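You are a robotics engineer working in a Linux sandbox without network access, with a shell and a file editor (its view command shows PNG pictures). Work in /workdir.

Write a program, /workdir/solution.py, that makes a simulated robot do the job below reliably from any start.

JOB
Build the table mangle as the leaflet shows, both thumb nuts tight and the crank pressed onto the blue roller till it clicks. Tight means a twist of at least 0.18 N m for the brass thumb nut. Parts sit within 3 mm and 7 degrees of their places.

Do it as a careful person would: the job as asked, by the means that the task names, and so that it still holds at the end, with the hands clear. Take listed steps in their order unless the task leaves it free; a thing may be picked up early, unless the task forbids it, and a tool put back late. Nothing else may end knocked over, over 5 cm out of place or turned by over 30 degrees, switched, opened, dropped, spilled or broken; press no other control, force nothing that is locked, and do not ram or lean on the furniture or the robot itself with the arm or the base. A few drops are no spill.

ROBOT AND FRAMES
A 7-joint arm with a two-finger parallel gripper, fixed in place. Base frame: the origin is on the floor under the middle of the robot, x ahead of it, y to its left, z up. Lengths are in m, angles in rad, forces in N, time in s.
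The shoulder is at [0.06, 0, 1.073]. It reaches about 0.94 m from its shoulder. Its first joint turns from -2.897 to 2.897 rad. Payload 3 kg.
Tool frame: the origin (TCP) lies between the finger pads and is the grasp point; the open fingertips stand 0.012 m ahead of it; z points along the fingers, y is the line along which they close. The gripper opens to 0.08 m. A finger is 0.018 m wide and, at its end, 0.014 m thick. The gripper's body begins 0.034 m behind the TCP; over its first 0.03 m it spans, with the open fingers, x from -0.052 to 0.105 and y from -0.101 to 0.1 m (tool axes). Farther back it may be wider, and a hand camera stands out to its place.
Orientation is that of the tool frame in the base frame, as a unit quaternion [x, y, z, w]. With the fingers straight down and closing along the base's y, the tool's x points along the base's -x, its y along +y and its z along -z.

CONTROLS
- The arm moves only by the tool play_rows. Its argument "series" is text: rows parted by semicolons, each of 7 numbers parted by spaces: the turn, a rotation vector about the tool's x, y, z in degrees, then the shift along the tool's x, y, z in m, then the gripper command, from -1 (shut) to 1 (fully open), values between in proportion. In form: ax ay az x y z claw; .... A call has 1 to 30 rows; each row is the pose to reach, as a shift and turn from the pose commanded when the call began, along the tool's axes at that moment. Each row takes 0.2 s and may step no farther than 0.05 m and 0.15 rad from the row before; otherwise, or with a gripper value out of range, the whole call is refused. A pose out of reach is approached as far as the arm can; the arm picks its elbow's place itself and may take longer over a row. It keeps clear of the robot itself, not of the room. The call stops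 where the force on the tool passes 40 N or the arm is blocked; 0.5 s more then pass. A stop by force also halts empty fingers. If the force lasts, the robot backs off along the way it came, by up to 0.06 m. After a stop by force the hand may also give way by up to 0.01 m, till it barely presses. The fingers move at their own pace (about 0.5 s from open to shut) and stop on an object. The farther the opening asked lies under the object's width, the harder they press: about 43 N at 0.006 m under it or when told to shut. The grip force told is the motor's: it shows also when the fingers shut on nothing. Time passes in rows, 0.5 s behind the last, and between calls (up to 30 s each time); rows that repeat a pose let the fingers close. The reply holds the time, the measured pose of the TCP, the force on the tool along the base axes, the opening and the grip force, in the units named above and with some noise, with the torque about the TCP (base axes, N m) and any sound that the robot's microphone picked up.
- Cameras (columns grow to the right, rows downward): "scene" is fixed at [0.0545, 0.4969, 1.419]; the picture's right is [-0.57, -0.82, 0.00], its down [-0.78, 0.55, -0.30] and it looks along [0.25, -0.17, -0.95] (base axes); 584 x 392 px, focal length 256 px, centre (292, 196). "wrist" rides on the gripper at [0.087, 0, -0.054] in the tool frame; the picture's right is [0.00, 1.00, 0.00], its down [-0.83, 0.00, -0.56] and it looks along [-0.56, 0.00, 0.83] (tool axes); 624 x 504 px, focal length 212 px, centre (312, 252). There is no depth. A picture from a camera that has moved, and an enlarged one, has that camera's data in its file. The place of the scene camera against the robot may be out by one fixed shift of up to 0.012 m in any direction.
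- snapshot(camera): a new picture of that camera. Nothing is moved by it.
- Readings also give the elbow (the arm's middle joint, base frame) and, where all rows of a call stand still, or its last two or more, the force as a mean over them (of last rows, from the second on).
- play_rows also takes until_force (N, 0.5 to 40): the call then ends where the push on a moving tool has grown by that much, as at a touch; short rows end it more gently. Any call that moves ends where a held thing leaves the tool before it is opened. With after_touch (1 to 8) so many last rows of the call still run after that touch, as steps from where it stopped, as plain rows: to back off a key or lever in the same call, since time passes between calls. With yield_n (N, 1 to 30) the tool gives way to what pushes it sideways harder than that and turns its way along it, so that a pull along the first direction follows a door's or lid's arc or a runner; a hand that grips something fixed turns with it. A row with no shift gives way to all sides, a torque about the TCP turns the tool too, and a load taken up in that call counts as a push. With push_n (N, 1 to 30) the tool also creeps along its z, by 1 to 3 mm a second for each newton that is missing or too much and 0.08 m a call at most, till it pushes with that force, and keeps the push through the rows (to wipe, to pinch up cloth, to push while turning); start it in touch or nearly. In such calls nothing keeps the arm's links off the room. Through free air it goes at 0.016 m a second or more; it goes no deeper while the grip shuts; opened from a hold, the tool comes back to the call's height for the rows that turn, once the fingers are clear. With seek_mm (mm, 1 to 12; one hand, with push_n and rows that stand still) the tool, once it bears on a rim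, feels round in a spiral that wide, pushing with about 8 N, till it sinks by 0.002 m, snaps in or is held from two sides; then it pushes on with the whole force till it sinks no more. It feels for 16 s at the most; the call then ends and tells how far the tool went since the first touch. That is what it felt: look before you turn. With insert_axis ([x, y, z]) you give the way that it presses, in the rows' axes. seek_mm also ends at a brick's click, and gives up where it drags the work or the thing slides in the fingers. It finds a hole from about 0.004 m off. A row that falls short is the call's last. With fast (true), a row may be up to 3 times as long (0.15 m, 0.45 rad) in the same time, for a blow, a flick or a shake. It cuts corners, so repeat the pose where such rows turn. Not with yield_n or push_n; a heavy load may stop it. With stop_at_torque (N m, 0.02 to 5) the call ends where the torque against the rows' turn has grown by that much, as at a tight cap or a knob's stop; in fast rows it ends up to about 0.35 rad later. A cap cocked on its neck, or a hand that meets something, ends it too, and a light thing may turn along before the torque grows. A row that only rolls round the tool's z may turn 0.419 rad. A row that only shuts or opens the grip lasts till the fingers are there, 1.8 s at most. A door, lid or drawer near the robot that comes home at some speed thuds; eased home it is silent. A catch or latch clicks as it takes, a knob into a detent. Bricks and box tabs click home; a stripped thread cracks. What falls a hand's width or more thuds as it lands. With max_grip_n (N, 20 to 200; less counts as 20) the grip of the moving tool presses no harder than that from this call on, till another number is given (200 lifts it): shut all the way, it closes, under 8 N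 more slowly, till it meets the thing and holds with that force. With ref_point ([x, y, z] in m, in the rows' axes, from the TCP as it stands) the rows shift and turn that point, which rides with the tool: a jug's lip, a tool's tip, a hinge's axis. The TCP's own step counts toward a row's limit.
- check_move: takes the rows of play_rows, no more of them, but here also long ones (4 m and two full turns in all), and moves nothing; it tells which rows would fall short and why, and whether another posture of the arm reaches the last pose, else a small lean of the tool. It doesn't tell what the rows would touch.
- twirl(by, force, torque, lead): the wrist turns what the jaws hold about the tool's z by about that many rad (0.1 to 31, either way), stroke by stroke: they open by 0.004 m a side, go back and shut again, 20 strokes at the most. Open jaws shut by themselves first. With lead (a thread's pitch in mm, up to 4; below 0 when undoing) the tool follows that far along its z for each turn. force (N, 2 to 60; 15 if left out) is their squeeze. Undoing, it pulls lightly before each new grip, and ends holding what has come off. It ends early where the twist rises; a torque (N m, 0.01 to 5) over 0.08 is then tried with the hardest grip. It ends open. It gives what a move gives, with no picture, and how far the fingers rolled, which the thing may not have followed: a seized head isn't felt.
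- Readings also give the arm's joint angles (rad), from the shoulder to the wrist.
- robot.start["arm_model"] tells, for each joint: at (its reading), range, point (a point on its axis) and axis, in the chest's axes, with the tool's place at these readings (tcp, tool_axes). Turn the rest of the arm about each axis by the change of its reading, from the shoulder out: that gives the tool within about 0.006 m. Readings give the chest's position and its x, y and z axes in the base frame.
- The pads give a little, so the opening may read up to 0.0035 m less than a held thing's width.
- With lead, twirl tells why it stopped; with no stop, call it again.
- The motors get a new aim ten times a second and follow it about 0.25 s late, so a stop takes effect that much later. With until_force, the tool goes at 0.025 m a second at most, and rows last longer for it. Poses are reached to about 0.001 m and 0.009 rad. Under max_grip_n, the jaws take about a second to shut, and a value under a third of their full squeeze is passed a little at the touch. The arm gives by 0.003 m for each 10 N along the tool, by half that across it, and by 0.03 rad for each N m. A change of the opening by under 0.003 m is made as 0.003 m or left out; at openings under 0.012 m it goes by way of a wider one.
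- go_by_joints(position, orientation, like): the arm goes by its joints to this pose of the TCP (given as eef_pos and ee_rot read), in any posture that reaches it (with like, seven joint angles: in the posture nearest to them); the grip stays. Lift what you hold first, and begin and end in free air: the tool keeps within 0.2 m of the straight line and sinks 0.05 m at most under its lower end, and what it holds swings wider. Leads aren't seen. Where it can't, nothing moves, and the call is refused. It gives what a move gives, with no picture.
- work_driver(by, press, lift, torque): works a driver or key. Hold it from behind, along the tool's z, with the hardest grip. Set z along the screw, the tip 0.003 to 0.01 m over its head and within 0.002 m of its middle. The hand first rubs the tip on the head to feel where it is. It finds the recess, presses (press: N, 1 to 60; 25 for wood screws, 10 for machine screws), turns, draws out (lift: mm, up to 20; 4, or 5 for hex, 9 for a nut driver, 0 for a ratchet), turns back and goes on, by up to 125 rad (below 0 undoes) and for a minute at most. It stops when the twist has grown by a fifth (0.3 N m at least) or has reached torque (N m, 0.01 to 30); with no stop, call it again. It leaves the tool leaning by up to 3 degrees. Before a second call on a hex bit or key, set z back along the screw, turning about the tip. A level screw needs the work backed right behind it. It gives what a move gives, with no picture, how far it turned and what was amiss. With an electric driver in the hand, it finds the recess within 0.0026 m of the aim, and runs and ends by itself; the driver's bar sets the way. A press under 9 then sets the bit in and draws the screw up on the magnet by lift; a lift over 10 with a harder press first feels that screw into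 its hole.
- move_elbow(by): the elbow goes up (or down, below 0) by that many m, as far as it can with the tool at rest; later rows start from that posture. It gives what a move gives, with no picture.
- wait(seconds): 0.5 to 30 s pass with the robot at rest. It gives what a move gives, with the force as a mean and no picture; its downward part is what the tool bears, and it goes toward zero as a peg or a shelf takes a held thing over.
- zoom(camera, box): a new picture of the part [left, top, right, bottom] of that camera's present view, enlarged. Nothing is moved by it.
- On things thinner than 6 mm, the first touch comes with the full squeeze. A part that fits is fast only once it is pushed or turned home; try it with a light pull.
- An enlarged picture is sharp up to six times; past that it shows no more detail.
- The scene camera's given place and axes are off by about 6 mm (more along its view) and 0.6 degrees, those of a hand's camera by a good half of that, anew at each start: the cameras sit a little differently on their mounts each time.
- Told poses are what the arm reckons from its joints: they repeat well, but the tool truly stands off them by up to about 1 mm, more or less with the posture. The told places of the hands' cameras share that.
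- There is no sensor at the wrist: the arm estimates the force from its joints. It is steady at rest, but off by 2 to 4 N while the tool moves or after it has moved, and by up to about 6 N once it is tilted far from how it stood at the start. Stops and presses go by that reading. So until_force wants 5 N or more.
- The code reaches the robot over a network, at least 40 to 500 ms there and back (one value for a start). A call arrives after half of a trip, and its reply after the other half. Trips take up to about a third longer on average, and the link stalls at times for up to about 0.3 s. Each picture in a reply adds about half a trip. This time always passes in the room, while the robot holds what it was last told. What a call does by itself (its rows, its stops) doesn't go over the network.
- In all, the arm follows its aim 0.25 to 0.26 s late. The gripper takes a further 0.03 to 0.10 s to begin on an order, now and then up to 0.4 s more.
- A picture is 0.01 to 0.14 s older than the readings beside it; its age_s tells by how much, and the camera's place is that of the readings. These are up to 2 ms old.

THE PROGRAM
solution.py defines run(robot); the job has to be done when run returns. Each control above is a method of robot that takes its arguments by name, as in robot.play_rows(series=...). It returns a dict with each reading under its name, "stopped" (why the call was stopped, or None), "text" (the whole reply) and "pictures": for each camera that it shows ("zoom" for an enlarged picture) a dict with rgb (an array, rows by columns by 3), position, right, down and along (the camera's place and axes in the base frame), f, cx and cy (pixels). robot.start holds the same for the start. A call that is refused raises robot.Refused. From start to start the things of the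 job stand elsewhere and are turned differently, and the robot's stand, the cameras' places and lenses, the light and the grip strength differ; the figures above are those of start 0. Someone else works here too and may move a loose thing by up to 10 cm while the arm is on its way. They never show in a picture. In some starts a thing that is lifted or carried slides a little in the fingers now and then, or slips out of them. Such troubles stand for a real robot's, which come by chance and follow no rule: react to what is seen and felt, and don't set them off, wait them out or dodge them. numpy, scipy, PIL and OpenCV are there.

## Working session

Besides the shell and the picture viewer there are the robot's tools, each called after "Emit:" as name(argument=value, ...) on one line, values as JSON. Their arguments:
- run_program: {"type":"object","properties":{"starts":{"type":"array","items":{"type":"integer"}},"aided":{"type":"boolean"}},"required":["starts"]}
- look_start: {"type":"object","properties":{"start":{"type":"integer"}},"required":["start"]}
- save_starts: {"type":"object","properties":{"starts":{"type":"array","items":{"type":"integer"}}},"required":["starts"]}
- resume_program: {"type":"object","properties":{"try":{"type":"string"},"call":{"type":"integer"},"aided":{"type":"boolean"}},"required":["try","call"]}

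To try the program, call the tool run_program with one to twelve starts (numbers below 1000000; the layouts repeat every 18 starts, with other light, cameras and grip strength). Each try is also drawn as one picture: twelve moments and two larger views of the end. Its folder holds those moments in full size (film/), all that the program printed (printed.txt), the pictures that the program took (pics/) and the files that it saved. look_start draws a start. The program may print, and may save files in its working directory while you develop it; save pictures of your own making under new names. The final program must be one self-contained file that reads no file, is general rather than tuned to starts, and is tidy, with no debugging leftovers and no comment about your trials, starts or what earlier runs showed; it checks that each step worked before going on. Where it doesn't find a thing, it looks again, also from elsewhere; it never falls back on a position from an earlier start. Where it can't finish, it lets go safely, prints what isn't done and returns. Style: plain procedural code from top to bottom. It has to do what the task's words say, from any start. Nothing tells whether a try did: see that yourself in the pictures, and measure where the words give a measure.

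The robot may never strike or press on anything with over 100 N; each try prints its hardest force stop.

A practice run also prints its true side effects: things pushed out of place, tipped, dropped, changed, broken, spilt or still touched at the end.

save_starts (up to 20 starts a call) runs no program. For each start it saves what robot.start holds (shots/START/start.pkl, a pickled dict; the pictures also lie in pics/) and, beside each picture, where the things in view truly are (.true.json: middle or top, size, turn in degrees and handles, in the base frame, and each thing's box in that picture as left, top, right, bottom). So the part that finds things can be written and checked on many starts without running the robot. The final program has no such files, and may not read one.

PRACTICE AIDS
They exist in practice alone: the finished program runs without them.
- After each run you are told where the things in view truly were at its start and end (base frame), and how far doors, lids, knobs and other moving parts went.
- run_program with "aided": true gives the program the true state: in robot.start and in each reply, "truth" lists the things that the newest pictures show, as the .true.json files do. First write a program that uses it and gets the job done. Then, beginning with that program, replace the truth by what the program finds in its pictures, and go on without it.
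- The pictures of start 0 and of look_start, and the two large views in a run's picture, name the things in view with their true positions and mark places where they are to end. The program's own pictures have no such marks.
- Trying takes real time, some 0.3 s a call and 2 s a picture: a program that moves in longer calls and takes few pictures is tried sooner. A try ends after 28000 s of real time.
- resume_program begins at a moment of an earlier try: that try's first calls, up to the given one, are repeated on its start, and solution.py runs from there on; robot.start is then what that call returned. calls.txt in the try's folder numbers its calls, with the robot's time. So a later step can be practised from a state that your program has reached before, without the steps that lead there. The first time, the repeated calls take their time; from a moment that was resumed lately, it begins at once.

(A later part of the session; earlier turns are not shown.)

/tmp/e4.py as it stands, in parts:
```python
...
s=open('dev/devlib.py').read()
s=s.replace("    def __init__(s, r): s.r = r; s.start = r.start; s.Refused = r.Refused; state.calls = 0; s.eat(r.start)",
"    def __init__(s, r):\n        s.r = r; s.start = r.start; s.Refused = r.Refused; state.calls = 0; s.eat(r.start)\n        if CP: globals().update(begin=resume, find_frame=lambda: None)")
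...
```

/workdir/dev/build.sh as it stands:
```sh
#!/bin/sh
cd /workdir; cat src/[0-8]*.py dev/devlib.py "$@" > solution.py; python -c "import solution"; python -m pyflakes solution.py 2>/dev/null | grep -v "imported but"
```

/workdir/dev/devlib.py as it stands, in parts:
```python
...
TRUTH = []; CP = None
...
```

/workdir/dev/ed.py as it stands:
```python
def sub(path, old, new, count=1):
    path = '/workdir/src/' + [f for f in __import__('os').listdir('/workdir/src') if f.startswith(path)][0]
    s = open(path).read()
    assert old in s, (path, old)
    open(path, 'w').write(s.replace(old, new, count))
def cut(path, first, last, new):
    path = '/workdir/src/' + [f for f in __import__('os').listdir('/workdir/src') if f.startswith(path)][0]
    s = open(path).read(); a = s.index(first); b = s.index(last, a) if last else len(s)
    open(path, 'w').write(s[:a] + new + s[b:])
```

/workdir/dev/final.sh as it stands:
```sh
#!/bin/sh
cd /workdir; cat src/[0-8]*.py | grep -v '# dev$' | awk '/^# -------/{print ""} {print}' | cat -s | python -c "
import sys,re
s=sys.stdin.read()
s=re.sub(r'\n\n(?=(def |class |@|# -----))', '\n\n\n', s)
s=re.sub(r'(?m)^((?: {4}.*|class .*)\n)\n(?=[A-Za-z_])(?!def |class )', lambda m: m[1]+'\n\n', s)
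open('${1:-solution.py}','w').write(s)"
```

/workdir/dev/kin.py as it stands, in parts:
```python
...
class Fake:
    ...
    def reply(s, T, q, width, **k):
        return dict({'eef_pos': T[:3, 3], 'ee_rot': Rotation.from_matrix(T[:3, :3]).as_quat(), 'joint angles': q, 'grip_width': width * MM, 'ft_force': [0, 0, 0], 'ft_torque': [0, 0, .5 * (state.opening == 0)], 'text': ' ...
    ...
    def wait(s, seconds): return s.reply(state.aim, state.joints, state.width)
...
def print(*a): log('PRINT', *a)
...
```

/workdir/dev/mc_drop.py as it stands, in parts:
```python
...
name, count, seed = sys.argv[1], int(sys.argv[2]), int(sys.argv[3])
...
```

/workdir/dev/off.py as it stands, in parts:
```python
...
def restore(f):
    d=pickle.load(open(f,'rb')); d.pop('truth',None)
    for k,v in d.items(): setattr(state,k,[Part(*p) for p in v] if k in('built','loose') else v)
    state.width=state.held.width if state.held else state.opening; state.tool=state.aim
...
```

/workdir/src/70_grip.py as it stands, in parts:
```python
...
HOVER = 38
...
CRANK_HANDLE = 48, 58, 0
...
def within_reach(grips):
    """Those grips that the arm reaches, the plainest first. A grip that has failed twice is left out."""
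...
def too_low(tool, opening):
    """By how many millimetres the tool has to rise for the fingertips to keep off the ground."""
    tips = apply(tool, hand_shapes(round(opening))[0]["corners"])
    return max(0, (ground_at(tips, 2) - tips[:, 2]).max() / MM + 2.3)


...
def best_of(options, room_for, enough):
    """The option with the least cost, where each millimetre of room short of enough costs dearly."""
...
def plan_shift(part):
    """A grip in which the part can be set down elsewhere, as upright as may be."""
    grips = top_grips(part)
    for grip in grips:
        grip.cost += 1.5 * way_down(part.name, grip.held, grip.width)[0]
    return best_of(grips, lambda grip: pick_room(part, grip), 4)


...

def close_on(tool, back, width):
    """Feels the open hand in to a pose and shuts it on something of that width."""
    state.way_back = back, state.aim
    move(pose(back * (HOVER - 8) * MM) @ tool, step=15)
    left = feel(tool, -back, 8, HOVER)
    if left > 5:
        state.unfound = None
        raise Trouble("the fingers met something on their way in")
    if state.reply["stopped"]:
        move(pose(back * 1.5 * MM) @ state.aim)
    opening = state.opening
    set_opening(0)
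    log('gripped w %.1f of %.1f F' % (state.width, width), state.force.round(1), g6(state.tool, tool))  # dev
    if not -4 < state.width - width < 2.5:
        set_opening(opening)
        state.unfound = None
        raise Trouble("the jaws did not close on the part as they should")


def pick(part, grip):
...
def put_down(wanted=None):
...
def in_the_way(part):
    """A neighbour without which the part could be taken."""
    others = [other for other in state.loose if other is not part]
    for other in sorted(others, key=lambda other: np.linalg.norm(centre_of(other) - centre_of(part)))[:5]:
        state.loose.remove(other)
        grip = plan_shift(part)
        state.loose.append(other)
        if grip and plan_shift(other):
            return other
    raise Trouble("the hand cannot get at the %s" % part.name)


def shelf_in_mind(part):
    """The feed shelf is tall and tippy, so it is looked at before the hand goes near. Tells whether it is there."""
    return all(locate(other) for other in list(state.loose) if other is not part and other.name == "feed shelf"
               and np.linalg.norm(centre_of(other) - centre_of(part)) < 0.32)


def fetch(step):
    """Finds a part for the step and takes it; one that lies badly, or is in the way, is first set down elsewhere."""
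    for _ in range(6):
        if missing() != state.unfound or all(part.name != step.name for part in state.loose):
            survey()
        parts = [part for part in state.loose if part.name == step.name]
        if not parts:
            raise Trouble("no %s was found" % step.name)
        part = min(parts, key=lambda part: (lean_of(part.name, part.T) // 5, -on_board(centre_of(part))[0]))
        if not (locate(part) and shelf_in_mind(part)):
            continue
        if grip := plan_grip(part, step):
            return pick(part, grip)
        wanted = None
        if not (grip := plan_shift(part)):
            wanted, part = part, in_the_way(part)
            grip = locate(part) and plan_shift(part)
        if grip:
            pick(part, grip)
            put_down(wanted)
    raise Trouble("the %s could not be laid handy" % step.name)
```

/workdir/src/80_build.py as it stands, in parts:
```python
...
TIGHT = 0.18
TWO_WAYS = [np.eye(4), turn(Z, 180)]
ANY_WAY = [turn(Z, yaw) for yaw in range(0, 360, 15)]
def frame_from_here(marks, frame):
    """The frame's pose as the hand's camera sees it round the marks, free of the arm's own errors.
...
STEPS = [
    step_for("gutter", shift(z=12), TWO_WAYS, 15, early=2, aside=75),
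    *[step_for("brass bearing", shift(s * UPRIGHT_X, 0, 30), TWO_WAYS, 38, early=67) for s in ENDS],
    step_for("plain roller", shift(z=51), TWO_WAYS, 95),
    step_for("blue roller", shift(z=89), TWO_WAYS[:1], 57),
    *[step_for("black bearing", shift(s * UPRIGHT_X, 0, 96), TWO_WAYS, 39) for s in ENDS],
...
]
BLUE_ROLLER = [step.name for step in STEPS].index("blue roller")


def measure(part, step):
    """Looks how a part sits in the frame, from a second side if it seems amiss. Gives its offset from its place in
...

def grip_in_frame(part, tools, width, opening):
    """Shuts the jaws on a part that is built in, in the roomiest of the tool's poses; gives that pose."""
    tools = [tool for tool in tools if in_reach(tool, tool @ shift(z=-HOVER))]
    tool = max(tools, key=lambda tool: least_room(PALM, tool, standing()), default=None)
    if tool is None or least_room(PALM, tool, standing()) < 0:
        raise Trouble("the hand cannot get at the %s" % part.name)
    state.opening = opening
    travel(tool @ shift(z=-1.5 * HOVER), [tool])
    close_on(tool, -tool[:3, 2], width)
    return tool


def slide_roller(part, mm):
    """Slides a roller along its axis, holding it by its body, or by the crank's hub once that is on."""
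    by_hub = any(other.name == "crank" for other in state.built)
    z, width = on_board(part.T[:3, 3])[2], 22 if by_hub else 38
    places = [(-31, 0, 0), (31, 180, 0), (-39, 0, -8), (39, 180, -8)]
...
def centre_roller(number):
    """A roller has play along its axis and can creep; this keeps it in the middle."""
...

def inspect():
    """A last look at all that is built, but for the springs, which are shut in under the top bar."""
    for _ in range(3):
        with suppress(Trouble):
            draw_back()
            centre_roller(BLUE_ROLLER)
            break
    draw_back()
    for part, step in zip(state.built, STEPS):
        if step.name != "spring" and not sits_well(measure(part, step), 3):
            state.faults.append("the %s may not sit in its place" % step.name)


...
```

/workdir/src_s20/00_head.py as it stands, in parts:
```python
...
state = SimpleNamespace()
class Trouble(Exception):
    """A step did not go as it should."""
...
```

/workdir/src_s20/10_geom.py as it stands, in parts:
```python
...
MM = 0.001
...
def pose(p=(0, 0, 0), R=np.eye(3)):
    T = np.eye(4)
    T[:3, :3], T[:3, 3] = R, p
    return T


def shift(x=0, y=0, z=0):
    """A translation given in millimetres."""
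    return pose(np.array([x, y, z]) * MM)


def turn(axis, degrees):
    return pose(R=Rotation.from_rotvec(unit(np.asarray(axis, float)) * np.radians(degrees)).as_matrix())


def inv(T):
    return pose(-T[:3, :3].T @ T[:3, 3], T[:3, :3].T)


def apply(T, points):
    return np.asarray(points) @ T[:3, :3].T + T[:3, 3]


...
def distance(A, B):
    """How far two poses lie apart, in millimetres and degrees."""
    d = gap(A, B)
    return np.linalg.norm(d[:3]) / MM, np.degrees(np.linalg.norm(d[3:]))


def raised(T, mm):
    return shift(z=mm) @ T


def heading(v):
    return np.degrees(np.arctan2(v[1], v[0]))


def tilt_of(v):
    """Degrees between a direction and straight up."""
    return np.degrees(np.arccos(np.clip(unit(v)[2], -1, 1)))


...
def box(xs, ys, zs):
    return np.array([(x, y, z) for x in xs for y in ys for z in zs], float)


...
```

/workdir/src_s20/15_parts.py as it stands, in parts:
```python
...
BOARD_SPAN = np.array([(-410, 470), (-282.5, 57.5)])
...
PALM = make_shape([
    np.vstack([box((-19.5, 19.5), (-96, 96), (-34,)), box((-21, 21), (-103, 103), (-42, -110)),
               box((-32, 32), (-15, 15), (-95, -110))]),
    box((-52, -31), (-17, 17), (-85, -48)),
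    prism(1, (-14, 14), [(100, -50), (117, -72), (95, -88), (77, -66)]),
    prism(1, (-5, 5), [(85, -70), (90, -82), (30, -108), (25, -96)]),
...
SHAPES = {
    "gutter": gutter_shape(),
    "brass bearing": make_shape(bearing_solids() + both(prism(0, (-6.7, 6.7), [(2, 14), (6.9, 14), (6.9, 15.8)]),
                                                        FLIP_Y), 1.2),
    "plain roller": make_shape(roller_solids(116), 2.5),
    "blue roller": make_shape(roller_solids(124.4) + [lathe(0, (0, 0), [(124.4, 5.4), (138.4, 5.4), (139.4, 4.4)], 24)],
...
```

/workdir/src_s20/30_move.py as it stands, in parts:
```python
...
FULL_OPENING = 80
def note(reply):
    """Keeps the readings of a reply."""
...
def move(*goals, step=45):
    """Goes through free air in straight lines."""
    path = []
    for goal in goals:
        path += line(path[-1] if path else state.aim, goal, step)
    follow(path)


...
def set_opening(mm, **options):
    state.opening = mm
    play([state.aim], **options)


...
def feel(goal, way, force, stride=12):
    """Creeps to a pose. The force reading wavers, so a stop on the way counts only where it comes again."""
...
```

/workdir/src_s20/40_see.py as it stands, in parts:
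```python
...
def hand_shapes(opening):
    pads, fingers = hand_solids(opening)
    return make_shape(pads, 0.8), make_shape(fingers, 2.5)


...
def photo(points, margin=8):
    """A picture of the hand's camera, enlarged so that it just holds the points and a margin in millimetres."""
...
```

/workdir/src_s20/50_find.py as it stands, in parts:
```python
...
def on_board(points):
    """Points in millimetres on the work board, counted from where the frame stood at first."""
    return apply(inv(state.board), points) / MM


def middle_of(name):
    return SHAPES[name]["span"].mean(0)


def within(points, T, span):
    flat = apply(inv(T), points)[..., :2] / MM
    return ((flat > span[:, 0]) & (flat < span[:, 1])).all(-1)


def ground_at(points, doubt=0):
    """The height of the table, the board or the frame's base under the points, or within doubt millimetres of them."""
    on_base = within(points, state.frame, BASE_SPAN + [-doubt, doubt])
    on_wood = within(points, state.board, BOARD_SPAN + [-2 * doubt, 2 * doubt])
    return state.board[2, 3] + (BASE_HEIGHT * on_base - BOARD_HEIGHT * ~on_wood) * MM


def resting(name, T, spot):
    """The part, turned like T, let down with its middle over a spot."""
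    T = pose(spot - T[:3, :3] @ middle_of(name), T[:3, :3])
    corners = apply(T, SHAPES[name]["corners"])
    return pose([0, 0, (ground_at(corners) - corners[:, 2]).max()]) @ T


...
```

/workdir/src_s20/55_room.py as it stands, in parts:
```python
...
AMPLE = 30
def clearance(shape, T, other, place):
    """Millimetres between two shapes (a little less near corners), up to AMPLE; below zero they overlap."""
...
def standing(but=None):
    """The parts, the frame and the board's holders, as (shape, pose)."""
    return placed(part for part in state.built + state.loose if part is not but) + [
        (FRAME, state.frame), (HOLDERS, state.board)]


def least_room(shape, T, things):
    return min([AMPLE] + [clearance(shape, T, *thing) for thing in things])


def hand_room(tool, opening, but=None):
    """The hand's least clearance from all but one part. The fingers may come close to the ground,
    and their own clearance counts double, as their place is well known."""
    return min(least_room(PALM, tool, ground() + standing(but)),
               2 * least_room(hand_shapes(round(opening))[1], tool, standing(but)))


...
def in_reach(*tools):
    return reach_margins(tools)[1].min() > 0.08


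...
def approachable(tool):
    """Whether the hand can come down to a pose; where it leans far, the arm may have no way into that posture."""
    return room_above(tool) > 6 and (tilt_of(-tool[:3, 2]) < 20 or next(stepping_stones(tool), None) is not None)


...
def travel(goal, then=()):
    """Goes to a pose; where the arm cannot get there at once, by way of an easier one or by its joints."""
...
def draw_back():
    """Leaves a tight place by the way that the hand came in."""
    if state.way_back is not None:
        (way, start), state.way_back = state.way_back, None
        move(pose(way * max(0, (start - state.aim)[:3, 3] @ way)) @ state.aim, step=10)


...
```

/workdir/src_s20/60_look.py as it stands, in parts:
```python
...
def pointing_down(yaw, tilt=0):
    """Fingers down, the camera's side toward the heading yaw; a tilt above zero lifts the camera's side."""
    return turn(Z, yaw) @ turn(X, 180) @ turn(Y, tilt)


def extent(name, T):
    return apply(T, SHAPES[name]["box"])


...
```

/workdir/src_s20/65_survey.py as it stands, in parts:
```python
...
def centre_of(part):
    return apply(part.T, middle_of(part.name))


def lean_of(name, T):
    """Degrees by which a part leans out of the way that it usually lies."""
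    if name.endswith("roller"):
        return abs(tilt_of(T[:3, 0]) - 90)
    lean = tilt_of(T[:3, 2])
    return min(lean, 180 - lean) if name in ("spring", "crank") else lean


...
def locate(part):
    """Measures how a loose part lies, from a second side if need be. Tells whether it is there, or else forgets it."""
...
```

```bash
cd /workdir; cat > /tmp/e2.py <<'E'
exec(open('/workdir/dev/ed.py').read())
sub('70', '''def close_on(tool, back, width):
    """Feels the open hand in to a pose and shuts it on something of that width."""
    state.way_back = back, state.aim
    move(pose(back * (HOVER - 8) * MM) @ tool, step=15)
    left = feel(tool, -back, 8, HOVER)
    if left > 5:
        state.unfound = None
        raise Trouble("the fingers met something on their way in")
    if state.reply["stopped"]:
        move(pose(back * 1.5 * MM) @ state.aim)
    opening = state.opening
''', '''def feel_in(tool, back):
    """Feels the empty hand in to a pose, from a little way back."""
    state.way_back = back, state.aim
    move(pose(back * (HOVER - 8) * MM) @ tool, step=15)
    if feel(tool, -back, 8, HOVER) > 5:
        state.unfound = None
        raise Trouble("the fingers met something on their way in")
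    if state.reply["stopped"]:
        move(pose(back * 1.5 * MM) @ state.aim)


def close_on(tool, back, width):
    """Feels the open hand in to a pose and shuts it on something of that width."""
    feel_in(tool, back)
    opening = state.opening
''')
sub('70', '''            return other
    raise Trouble("the hand cannot get at the %s" % part.name)
''', '''            return other
    return None


def free_ways(part):
    """The level ways along which a part can slide on to the board, each with how far and the room that it has then."""
    shape, others = SHAPES[part.name], standing(part)
    tightest = min(0, least_room(shape, part.T, others)) - 0.5
    for yaw in range(0, 360, 15):
        for mm in 3, 8, 15, 25, 35, 45, 55:
            T = pose(turn(Z, yaw)[:3, 0] * mm * MM) @ part.T
            room = least_room(shape, T, others)
            if room < tightest or ground_at(extent(part.name, T)).max() > ground_at(extent(part.name, part.T)).max():
                break
            if mm in (35, 55) and within(apply(T, middle_of(part.name)), state.board, BOARD_SPAN + [35, -35]):
                yield yaw, mm, room


def plan_push(part):
    """A way to slide a part into the open with the shut fingers. Nothing that would roll off or topple is pushed."""
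    if part.name.endswith(("roller", "shelf")):
        return None
    pushes, centre = [], centre_of(part)
    for yaw, mm, room in free_ways(part):
        way = turn(Z, yaw)[:3, 0]
        behind = ((centre - apply(part.T, SHAPES[part.name]["corners"])) @ way).max() / MM
        for spin, tilt, side in product((0, 90, 180, 270), (0, 20, -20, 35), (0, 6, -6)):
            tool = pose(centre) @ turn(Z, yaw) @ shift(0, side, -10) @ pointing_down(spin, tilt)
            ahead = ((apply(tool, hand_shapes(0)[1]["corners"]) - centre) @ way).max() / MM
            front = min(ahead, 14.3 if spin % 180 else 8.8 + abs(tilt) / 5)
            path = [pose(way * (along - behind - front) * MM) @ tool for along in np.linspace(-4, mm, 5)]
            rise = max(too_low(T, 0) for T in path)
            path = [raised(T, rise) for T in path]
            pushes.append(SimpleNamespace(tool=path[0], path=path, way=way, back=Z,
                                          cost=AMPLE - room + abs(tilt) / 4 + abs(side) / 2))

    def room_for(push):
        shape = SHAPES[part.name]
        if clearance(hand_shapes(0)[1], push.tool, shape, part.T) < 1 or clearance(PALM, push.tool, shape, part.T) < 3:
            return 0
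        if clearance(hand_shapes(0)[1], pose(push.way * 10 * MM) @ push.tool, shape, part.T) > 0:
            return 0
        room = min(hand_room(T, 0, part) for T in [raised(push.tool, HOVER / 2), *push.path])
        return room if room > 1 and in_reach(push.path[-1]) and approachable(raised(push.tool, HOVER)) else 0

    return best_of(within_reach(pushes), room_for, 6)


def push_clear(part):
    """Slides a part that no grip reaches to where it has more room."""
    if not (push := plan_push(part)):
        raise Trouble("the hand cannot get at the %s" % part.name)
    log('PUSH', part.name, on_board(centre_of(part)), on_board(push.tool[:3, 3]), on_board(push.path[-1][:3, 3]), push.cost)  # dev
    state.failed.append(push.tool)
    set_opening(0)
    travel(raised(push.tool, HOVER), push.path)
    feel_in(push.tool, Z)
    left = feel(push.path[-1], push.way, 8, 20)
    part.T = pose(push.way * (distance(push.tool, push.path[-1])[0] - 4 - left) * MM) @ part.T
    move(pose(-push.way * 4 * MM) @ state.aim, step=4)
    draw_back()
    state.opening = FULL_OPENING / 2
''')
sub('70', '''            wanted, part = part, in_the_way(part)
            grip = locate(part) and plan_shift(part)
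''', '''            wanted, part = part, in_the_way(part)
            if not part:
                push_clear(wanted)
                continue
            grip = locate(part) and plan_shift(part)
''')
sub('80', '''def grip_in_frame(part, tools, width, opening):
    """Shuts the jaws on a part that is built in, in the roomiest of the tool's poses; gives that pose."""
''', '''def come_before(part, tools, opening):
    """Brings the open hand before the roomiest of some poses at a part that is built in; gives that pose."""
''')
sub('80', '''    travel(tool @ shift(z=-1.5 * HOVER), [tool])
    close_on(tool, -tool[:3, 2], width)
    return tool
''', '''    travel(tool @ shift(z=-1.5 * HOVER), [tool])
    return tool


def grip_in_frame(part, tools, width, opening):
    tool = come_before(part, tools, opening)
    close_on(tool, -tool[:3, 2], width)
    return tool
''')
sub('80', '''BLUE_ROLLER = [step.name for step in STEPS].index("blue roller")
''', '''BLUE_ROLLER, BLACK_BEARING, CRANK = map([step.name for step in STEPS].index, ("blue roller", "black bearing", "crank"))
''')
sub('80', '''def inspect():
    """A last look at all that is built, but for the springs, which are shut in under the top bar."""
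    for _ in range(3):
        with suppress(Trouble):
            draw_back()
            centre_roller(BLUE_ROLLER)
            break
    draw_back()
''', '''def turn_crank(angles):
    """Pushes the hanging crank to some angles in turn, with the open jaws on both sides of its handle.
    Angles above zero are toward the frame's back."""
    crank, step = state.built[CRANK], STEPS[CRANK]
    measure(crank, step)
    x, y, z = apply(inv(state.frame) @ crank.T, np.array(CRANK_HANDLE) * MM) / MM
    tools = [state.frame @ shift(x, y, z + 2) @ pointing_down(*way) for way in ((180, 42), (180, 48), (0, -34))]
    tool = come_before(crank, tools, 48)
    feel_in(tool, -tool[:3, 2])
    frame = frame_from_here(box((85, 120), (-40, 40), (0, 140)), state.frame)
    middle, play_mm = frame @ shift(y=-y) @ inv(state.frame) @ tool, (state.width - 18.7) / 2
    log('TURN from %.1f' % y, angles)  # dev
    for angle in angles:
        before, y = y, CRANK_HANDLE[1] * np.sin(np.radians(angle))
        way = frame[:3, 1] * np.sign(y - before)
        feel(pose((frame[:3, 1] * y + way * play_mm) * MM) @ middle, way, 8, 40)
    move(pose(frame[:3, 1] * y * MM) @ middle, step=4)
    draw_back()


def worst_lean():
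    """How many degrees the more tipped of the black bearings leans toward the frame's back."""
    leans = []
    for number in BLACK_BEARING, BLACK_BEARING + 1:
        if measure(state.built[number], STEPS[number]):
            leans.append(np.degrees(np.arcsin(state.frame[:3, 1] @ state.built[number].T[:3, 2])))
    log('LEANS', np.round(leans, 1))  # dev
    return max(leans, key=abs, default=0)


def true_up():
    """As it sinks, the crank draws the blue roller aside and tips the black bearings, which takes the springs to the
    very edge of their places. The roller is slid back, and the crank turned back a little till the bearings stand."""
    for attempt, swing in enumerate([*SWINGS, None]):
        with suppress(Trouble):
            draw_back()
            centre_roller(BLUE_ROLLER)
            lean = worst_lean()
            if abs(lean) < min(2.4 + 0.2 * attempt, 3.3):
                return
            if swing:
                turn_crank(-np.sign(lean) * np.array(swing))
    state.faults.append("a black bearing leans, so its spring may stand just off its place")


def inspect():
    """A last look at all that is built, but for the springs, which are shut in under the top bar."""
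    draw_back()
''')
sub('80', '''        inspect()
''', '''        true_up()
        inspect()
''')
sub('80', '''TWO_WAYS = ''', '''SWINGS = (-7, 7), (-4, 10), (-5, 5), (-8, 10), (-3, 7), (-8, 4)
TWO_WAYS = ''')
E
python /tmp/e2.py; sed -i 's/^        try: in_the_way(part); how = .neighbour.$/        how = "neighbour" if in_the_way(part) else "push" if plan_push(part) else "NONE"/; /except Trouble: how = /d' dev/mc_drop.py
cat > dev/mc_push.py <<'E'
exec(open('/workdir/dev/off.py').read())
def log(*a): pass
import re
POSES = {'spring': [turn(Y, 90)], 'thumb nut': [np.eye(4), turn(X, 180), turn(X, 90)],
         'brass bearing': [np.eye(4), turn(X, 180), turn(X, 90), turn(Y, 90)], 'black bearing': [np.eye(4), turn(X, 90), turn(Y, 90)],
         'crank': [np.eye(4), turn(X, 180)]}
lines = [l for f in sorted(glob.glob('dev/mc/*.txt')) for l in open(f) if ' NONE ' in l][int(sys.argv[1])::int(sys.argv[2])]
for l in lines:
    m = re.match(r'(.*) (\d) (\w+) NONE (\S+) \[(.*)\] yaw (\S+)', l); name, which = m[1], int(m[2])
    restore('runs/' + m[4]); state.failed = []; state.held = None
    spot = np.r_[np.array(m[5].split(), float), 0]
    part = min((p for p in state.loose if p.name == name), key=lambda p: np.linalg.norm(on_board(centre_of(p)) - spot))
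    R = POSES[name][which]; yaw = float(m[6]) - heading(R[:3, 2 if name == 'spring' else 0])
    part.T = resting(name, state.board @ turn(Z, yaw) @ R, apply(state.board, spot * MM))
    t = time.time(); push = plan_push(part); dt = time.time() - t; after = ''
    if push:
        mm = distance(push.tool, push.path[-1])[0] - 4
        part.T = resting(name, part.T, centre_of(part) + push.way * mm * MM)
        after = 'mm %.0f tilt %.0f cost %.0f -> %s' % (mm, tilt_of(-push.tool[:3, 2]), push.cost, 'shift' if plan_shift(part) else 'again')
    print(name, which, m[3], spot[:2], 'PUSH' if push else 'NONE', after, '%.1fs' % dt, flush=True)
E
export OMP_NUM_THREADS=1 OPENBLAS_NUM_THREADS=1; (timeout 200 python dev/mc_push.py 0 4 > /tmp/p0.txt 2>&1 &  timeout 200 python dev/mc_push.py 2 4 > /tmp/p1.txt 2>&1; wait); cat /tmp/p0.txt /tmp/p1.txt
```

```text
black bearing 1 frame [-79. -80.] PUSH mm 55 tilt 35 cost 10 -> again 20.2s
black bearing 1 frame [-41. -72.] PUSH mm 55 tilt 20 cost 38 -> shift 22.1s
black bearing 1 part [-136. -124.] PUSH mm 35 tilt 0 cost 1 -> shift 2.0s
black bearing 2 part [-159.  -36.] NONE  5.3s
black bearing 1 peg [-190. -237.] PUSH mm 55 tilt 20 cost 12 -> shift 1.5s
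black bearing 1 frame [-98. -80.] PUSH mm 55 tilt 35 cost 10 -> shift 19.1s
brass bearing 2 part [-67. -96.] NONE  4.2s
brass bearing 3 frame [-69. -79.] PUSH mm 55 tilt 20 cost 10 -> shift 8.6s
brass bearing 2 part [ -22. -269.] PUSH mm 55 tilt 0 cost 4 -> shift 1.1s
brass bearing 2 frame [-41. -78.] PUSH mm 35 tilt 0 cost 12 -> shift 3.4s
crank 1 frame [107. -92.] PUSH mm 35 tilt 0 cost 34 -> again 16.1s
thumb nut 2 frame [-53. -73.] PUSH mm 55 tilt 20 cost 22 -> shift 39.6s
thumb nut 2 frame [-88. -59.] NONE  45.6s
black bearing 2 frame [-123.  -71.] PUSH mm 35 tilt 20 cost 40 -> again 27.6s
black bearing 1 peg [-180. -217.] PUSH mm 55 tilt 0 cost 4 -> shift 1.7s
black bearing 2 part [-188.  -78.] PUSH mm 35 tilt 0 cost 18 -> shift 6.2s
black bearing 2 frame [-80. -47.] NONE  14.2s
black bearing 2 frame [-101.  -68.] PUSH mm 55 tilt 20 cost 39 -> again 31.4s
brass bearing 2 frame [-24. -54.] PUSH mm 35 tilt 0 cost 31 -> again 8.7s
brass bearing 2 peg [-229.  -82.] PUSH mm 55 tilt 20 cost 15 -> shift 2.9s
brass bearing 3 frame [ -6. -54.] PUSH mm 35 tilt 0 cost 31 -> again 16.9s
brass bearing 2 frame [-66. -82.] PUSH mm 55 tilt 20 cost 8 -> shift 12.4s
crank 0 peg [ 302. -180.] NONE  0.0s
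crank 1 frame [108. -63.] NONE  18.0s
thumb nut 0 frame [-132.  -26.] NONE  22.6s
```

```bash
cd /workdir; cat > dev/t_rock2.py <<'E'

# ---- experiment: forced pushes and lengthwise grips, and which swing of the crank rights the bearings
def told():
    F = [u for u in TRUTH if 'frame' in u['n']]; out = []
    for t in TRUTH:
        if t['n'] == 'spring' and t['call'] >= state.calls - 1 and t['centre'][2] > .8 and F:
            p = ((np.array(t['centre']) - F[0]['centre']) @ state.frame[:3, :3]) / MM + [0, -9, 0]
            out.append('s(%.1f %.1f)T%d' % (p[0], p[1], min(t['tilt'], 180 - t['tilt'])))
    return ' '.join(sorted(out))
def pause(s): note(state.robot.wait(seconds=s))
plain_inspect, plain_fetch, plain_spots, plain_lean = inspect, fetch, grip_spots, worst_lean
PUSHED = set(); LENGTHWISE = [1]
def fetch(step):
    if step.name in ('black bearing', 'spring', 'thumb nut', 'crank') and step.name not in PUSHED:
        PUSHED.add(step.name)
        parts = [p for p in state.loose if p.name == step.name]
        part = max(parts, key=lambda p: (lean_of(p.name, p.T) // 5, -on_board(centre_of(p))[0]), default=None)
        if part and locate(part) and shelf_in_mind(part) and plan_push(part):
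            push_clear(part); guess = centre_of(part)
            log('X PUSHED', step.name, locate(part), ((centre_of(part) - guess) / MM).round(1), 'lean %.0f' % lean_of(part.name, part.T))
    if step.name == 'spring' and LENGTHWISE:
        part = next((p for p in state.loose if p.name == 'spring' and lean_of(p.name, p.T) > 80), None)
        if part and locate(part):
            LENGTHWISE.clear()
            globals()['grip_spots'] = lambda p: [s for s in plain_spots(p) if s[1] is Z]
            grip = plan_shift(part)
            globals()['grip_spots'] = plain_spots
            log('X LENGTHWISE', bool(grip))
            if grip:
                pick(part, grip); put_down(); log('X LENGTHWISE done')
    plain_fetch(step)
def worst_lean():
    lean = plain_lean(); log('X lean %.1f' % lean, told()); return lean
def inspect():
    plain_inspect()
    log('X at the end'); worst_lean()
    crank = state.built[CRANK]
    x, y, z = apply(inv(state.frame) @ crank.T, np.array(CRANK_HANDLE) * MM) / MM
    tools = [state.frame @ shift(x, y, z + 2) @ pointing_down(*way) for way in ((180, 42), (180, 48), (0, -34))]
    tool = come_before(crank, tools, 48)
    feel_in(tool, -tool[:3, 2])
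    frame = frame_from_here(box((85, 120), (-40, 40), (0, 140)), state.frame)
    middle, play_mm = frame @ shift(y=-y) @ inv(state.frame) @ tool, (state.width - 18.7) / 2
    for angles in 2 * [(-7, 7), (-4, 10), (-8, 0), (-8, 10), (-5, 5), (-8, 4), (-10, 14), (0, 9), (-8, 7, 4, 8), (-6, 2)]:
        for angle in angles:
            before, y = y, CRANK_HANDLE[1] * np.sin(np.radians(angle))
            way = frame[:3, 1] * np.sign(y - before)
            feel(pose((frame[:3, 1] * y + way * play_mm) * MM) @ middle, way, 8, 40)
        move(pose(frame[:3, 1] * y * MM) @ middle, step=4); pause(4)
        photo(apply(frame, box((-110, 190), (-30, 30), (20, 135)) * MM), 4)
        log('X R', ','.join(map(str, angles)), told())
    draw_back()
E
sh dev/build.sh dev/t_rock2.py; sh dev/final.sh /tmp/cand.py; python dev/lint.py /tmp/cand.py; pgrep -fa mc_ | head
```

```text
unused top ['run']
{}
```

```bash
cd /workdir; ls; wc -l src/* solution.py final_v1.py; cat dev/t_rock2.py
```

```text
dev
final_v1.py
pics
runs
shots
solution.py
src
src_s10
src_s11
src_s12
src_s13
src_s14
src_s15
src_s16
src_s17
src_s18
src_s19
src_s20
src_s3
src_s4
src_s5
src_s6
src_s7
src_s8
src_s9
start0
    27 src/00_head.py
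   177 src/10_geom.py
   129 src/15_parts.py
    79 src/20_kin.py
   128 src/30_move.py
   169 src/40_see.py
    68 src/45_frame.py
   270 src/50_find.py
   209 src/55_room.py
   124 src/60_look.py
   212 src/65_survey.py
   475 src/70_grip.py
   500 src/80_build.py
  2688 solution.py
  2427 final_v1.py
  7682 total

# ---- experiment: forced pushes and lengthwise grips, and which swing of the crank rights the bearings
def told():
    F = [u for u in TRUTH if 'frame' in u['n']]; out = []
    for t in TRUTH:
        if t['n'] == 'spring' and t['call'] >= state.calls - 1 and t['centre'][2] > .8 and F:
            p = ((np.array(t['centre']) - F[0]['centre']) @ state.frame[:3, :3]) / MM + [0, -9, 0]
            out.append('s(%.1f %.1f)T%d' % (p[0], p[1], min(t['tilt'], 180 - t['tilt'])))
    return ' '.join(sorted(out))
def pause(s): note(state.robot.wait(seconds=s))
plain_inspect, plain_fetch, plain_spots, plain_lean = inspect, fetch, grip_spots, worst_lean
PUSHED = set(); LENGTHWISE = [1]
def fetch(step):
    if step.name in ('black bearing', 'spring', 'thumb nut', 'crank') and step.name not in PUSHED:
        PUSHED.add(step.name)
        parts = [p for p in state.loose if p.name == step.name]
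        part = max(parts, key=lambda p: (lean_of(p.name, p.T) // 5, -on_board(centre_of(p))[0]), default=None)
        if part and locate(part) and shelf_in_mind(part) and plan_push(part):
            push_clear(part); guess = centre_of(part)
            log('X PUSHED', step.name, locate(part), ((centre_of(part) - guess) / MM).round(1), 'lean %.0f' % lean_of(part.name, part.T))
    if step.name == 'spring' and LENGTHWISE:
        part = next((p for p in state.loose if p.name == 'spring' and lean_of(p.name, p.T) > 80), None)
        if part and locate(part):
            LENGTHWISE.clear()
            globals()['grip_spots'] = lambda p: [s for s in plain_spots(p) if s[1] is Z]
            grip = plan_shift(part)
            globals()['grip_spots'] = plain_spots
            log('X LENGTHWISE', bool(grip))
            if grip:
                pick(part, grip); put_down(); log('X LENGTHWISE done')
    plain_fetch(step)
def worst_lean():
    lean = plain_lean(); log('X lean %.1f' % lean, told()); return lean
def inspect():
    plain_inspect()
    log('X at the end'); worst_lean()
    crank = state.built[CRANK]
    x, y, z = apply(inv(state.frame) @ crank.T, np.array(CRANK_HANDLE) * MM) / MM
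    tools = [state.frame @ shift(x, y, z + 2) @ pointing_down(*way) for way in ((180, 42), (180, 48), (0, -34))]
    tool = come_before(crank, tools, 48)
    feel_in(tool, -tool[:3, 2])
    frame = frame_from_here(box((85, 120), (-40, 40), (0, 140)), state.frame)
    middle, play_mm = frame @ shift(y=-y) @ inv(state.frame) @ tool, (state.width - 18.7) / 2
    for angles in 2 * [(-7, 7), (-4, 10), (-8, 0), (-8, 10), (-5, 5), (-8, 4), (-10, 14), (0, 9), (-8, 7, 4, 8), (-6, 2)]:
        for angle in angles:
            before, y = y, CRANK_HANDLE[1] * np.sin(np.radians(angle))
            way = frame[:3, 1] * np.sign(y - before)
            feel(pose((frame[:3, 1] * y + way * play_mm) * MM) @ middle, way, 8, 40)
        move(pose(frame[:3, 1] * y * MM) @ middle, step=4); pause(4)
        photo(apply(frame, box((-110, 190), (-30, 30), (20, 135)) * MM), 4)
        log('X R', ','.join(map(str, angles)), told())
    draw_back()
```

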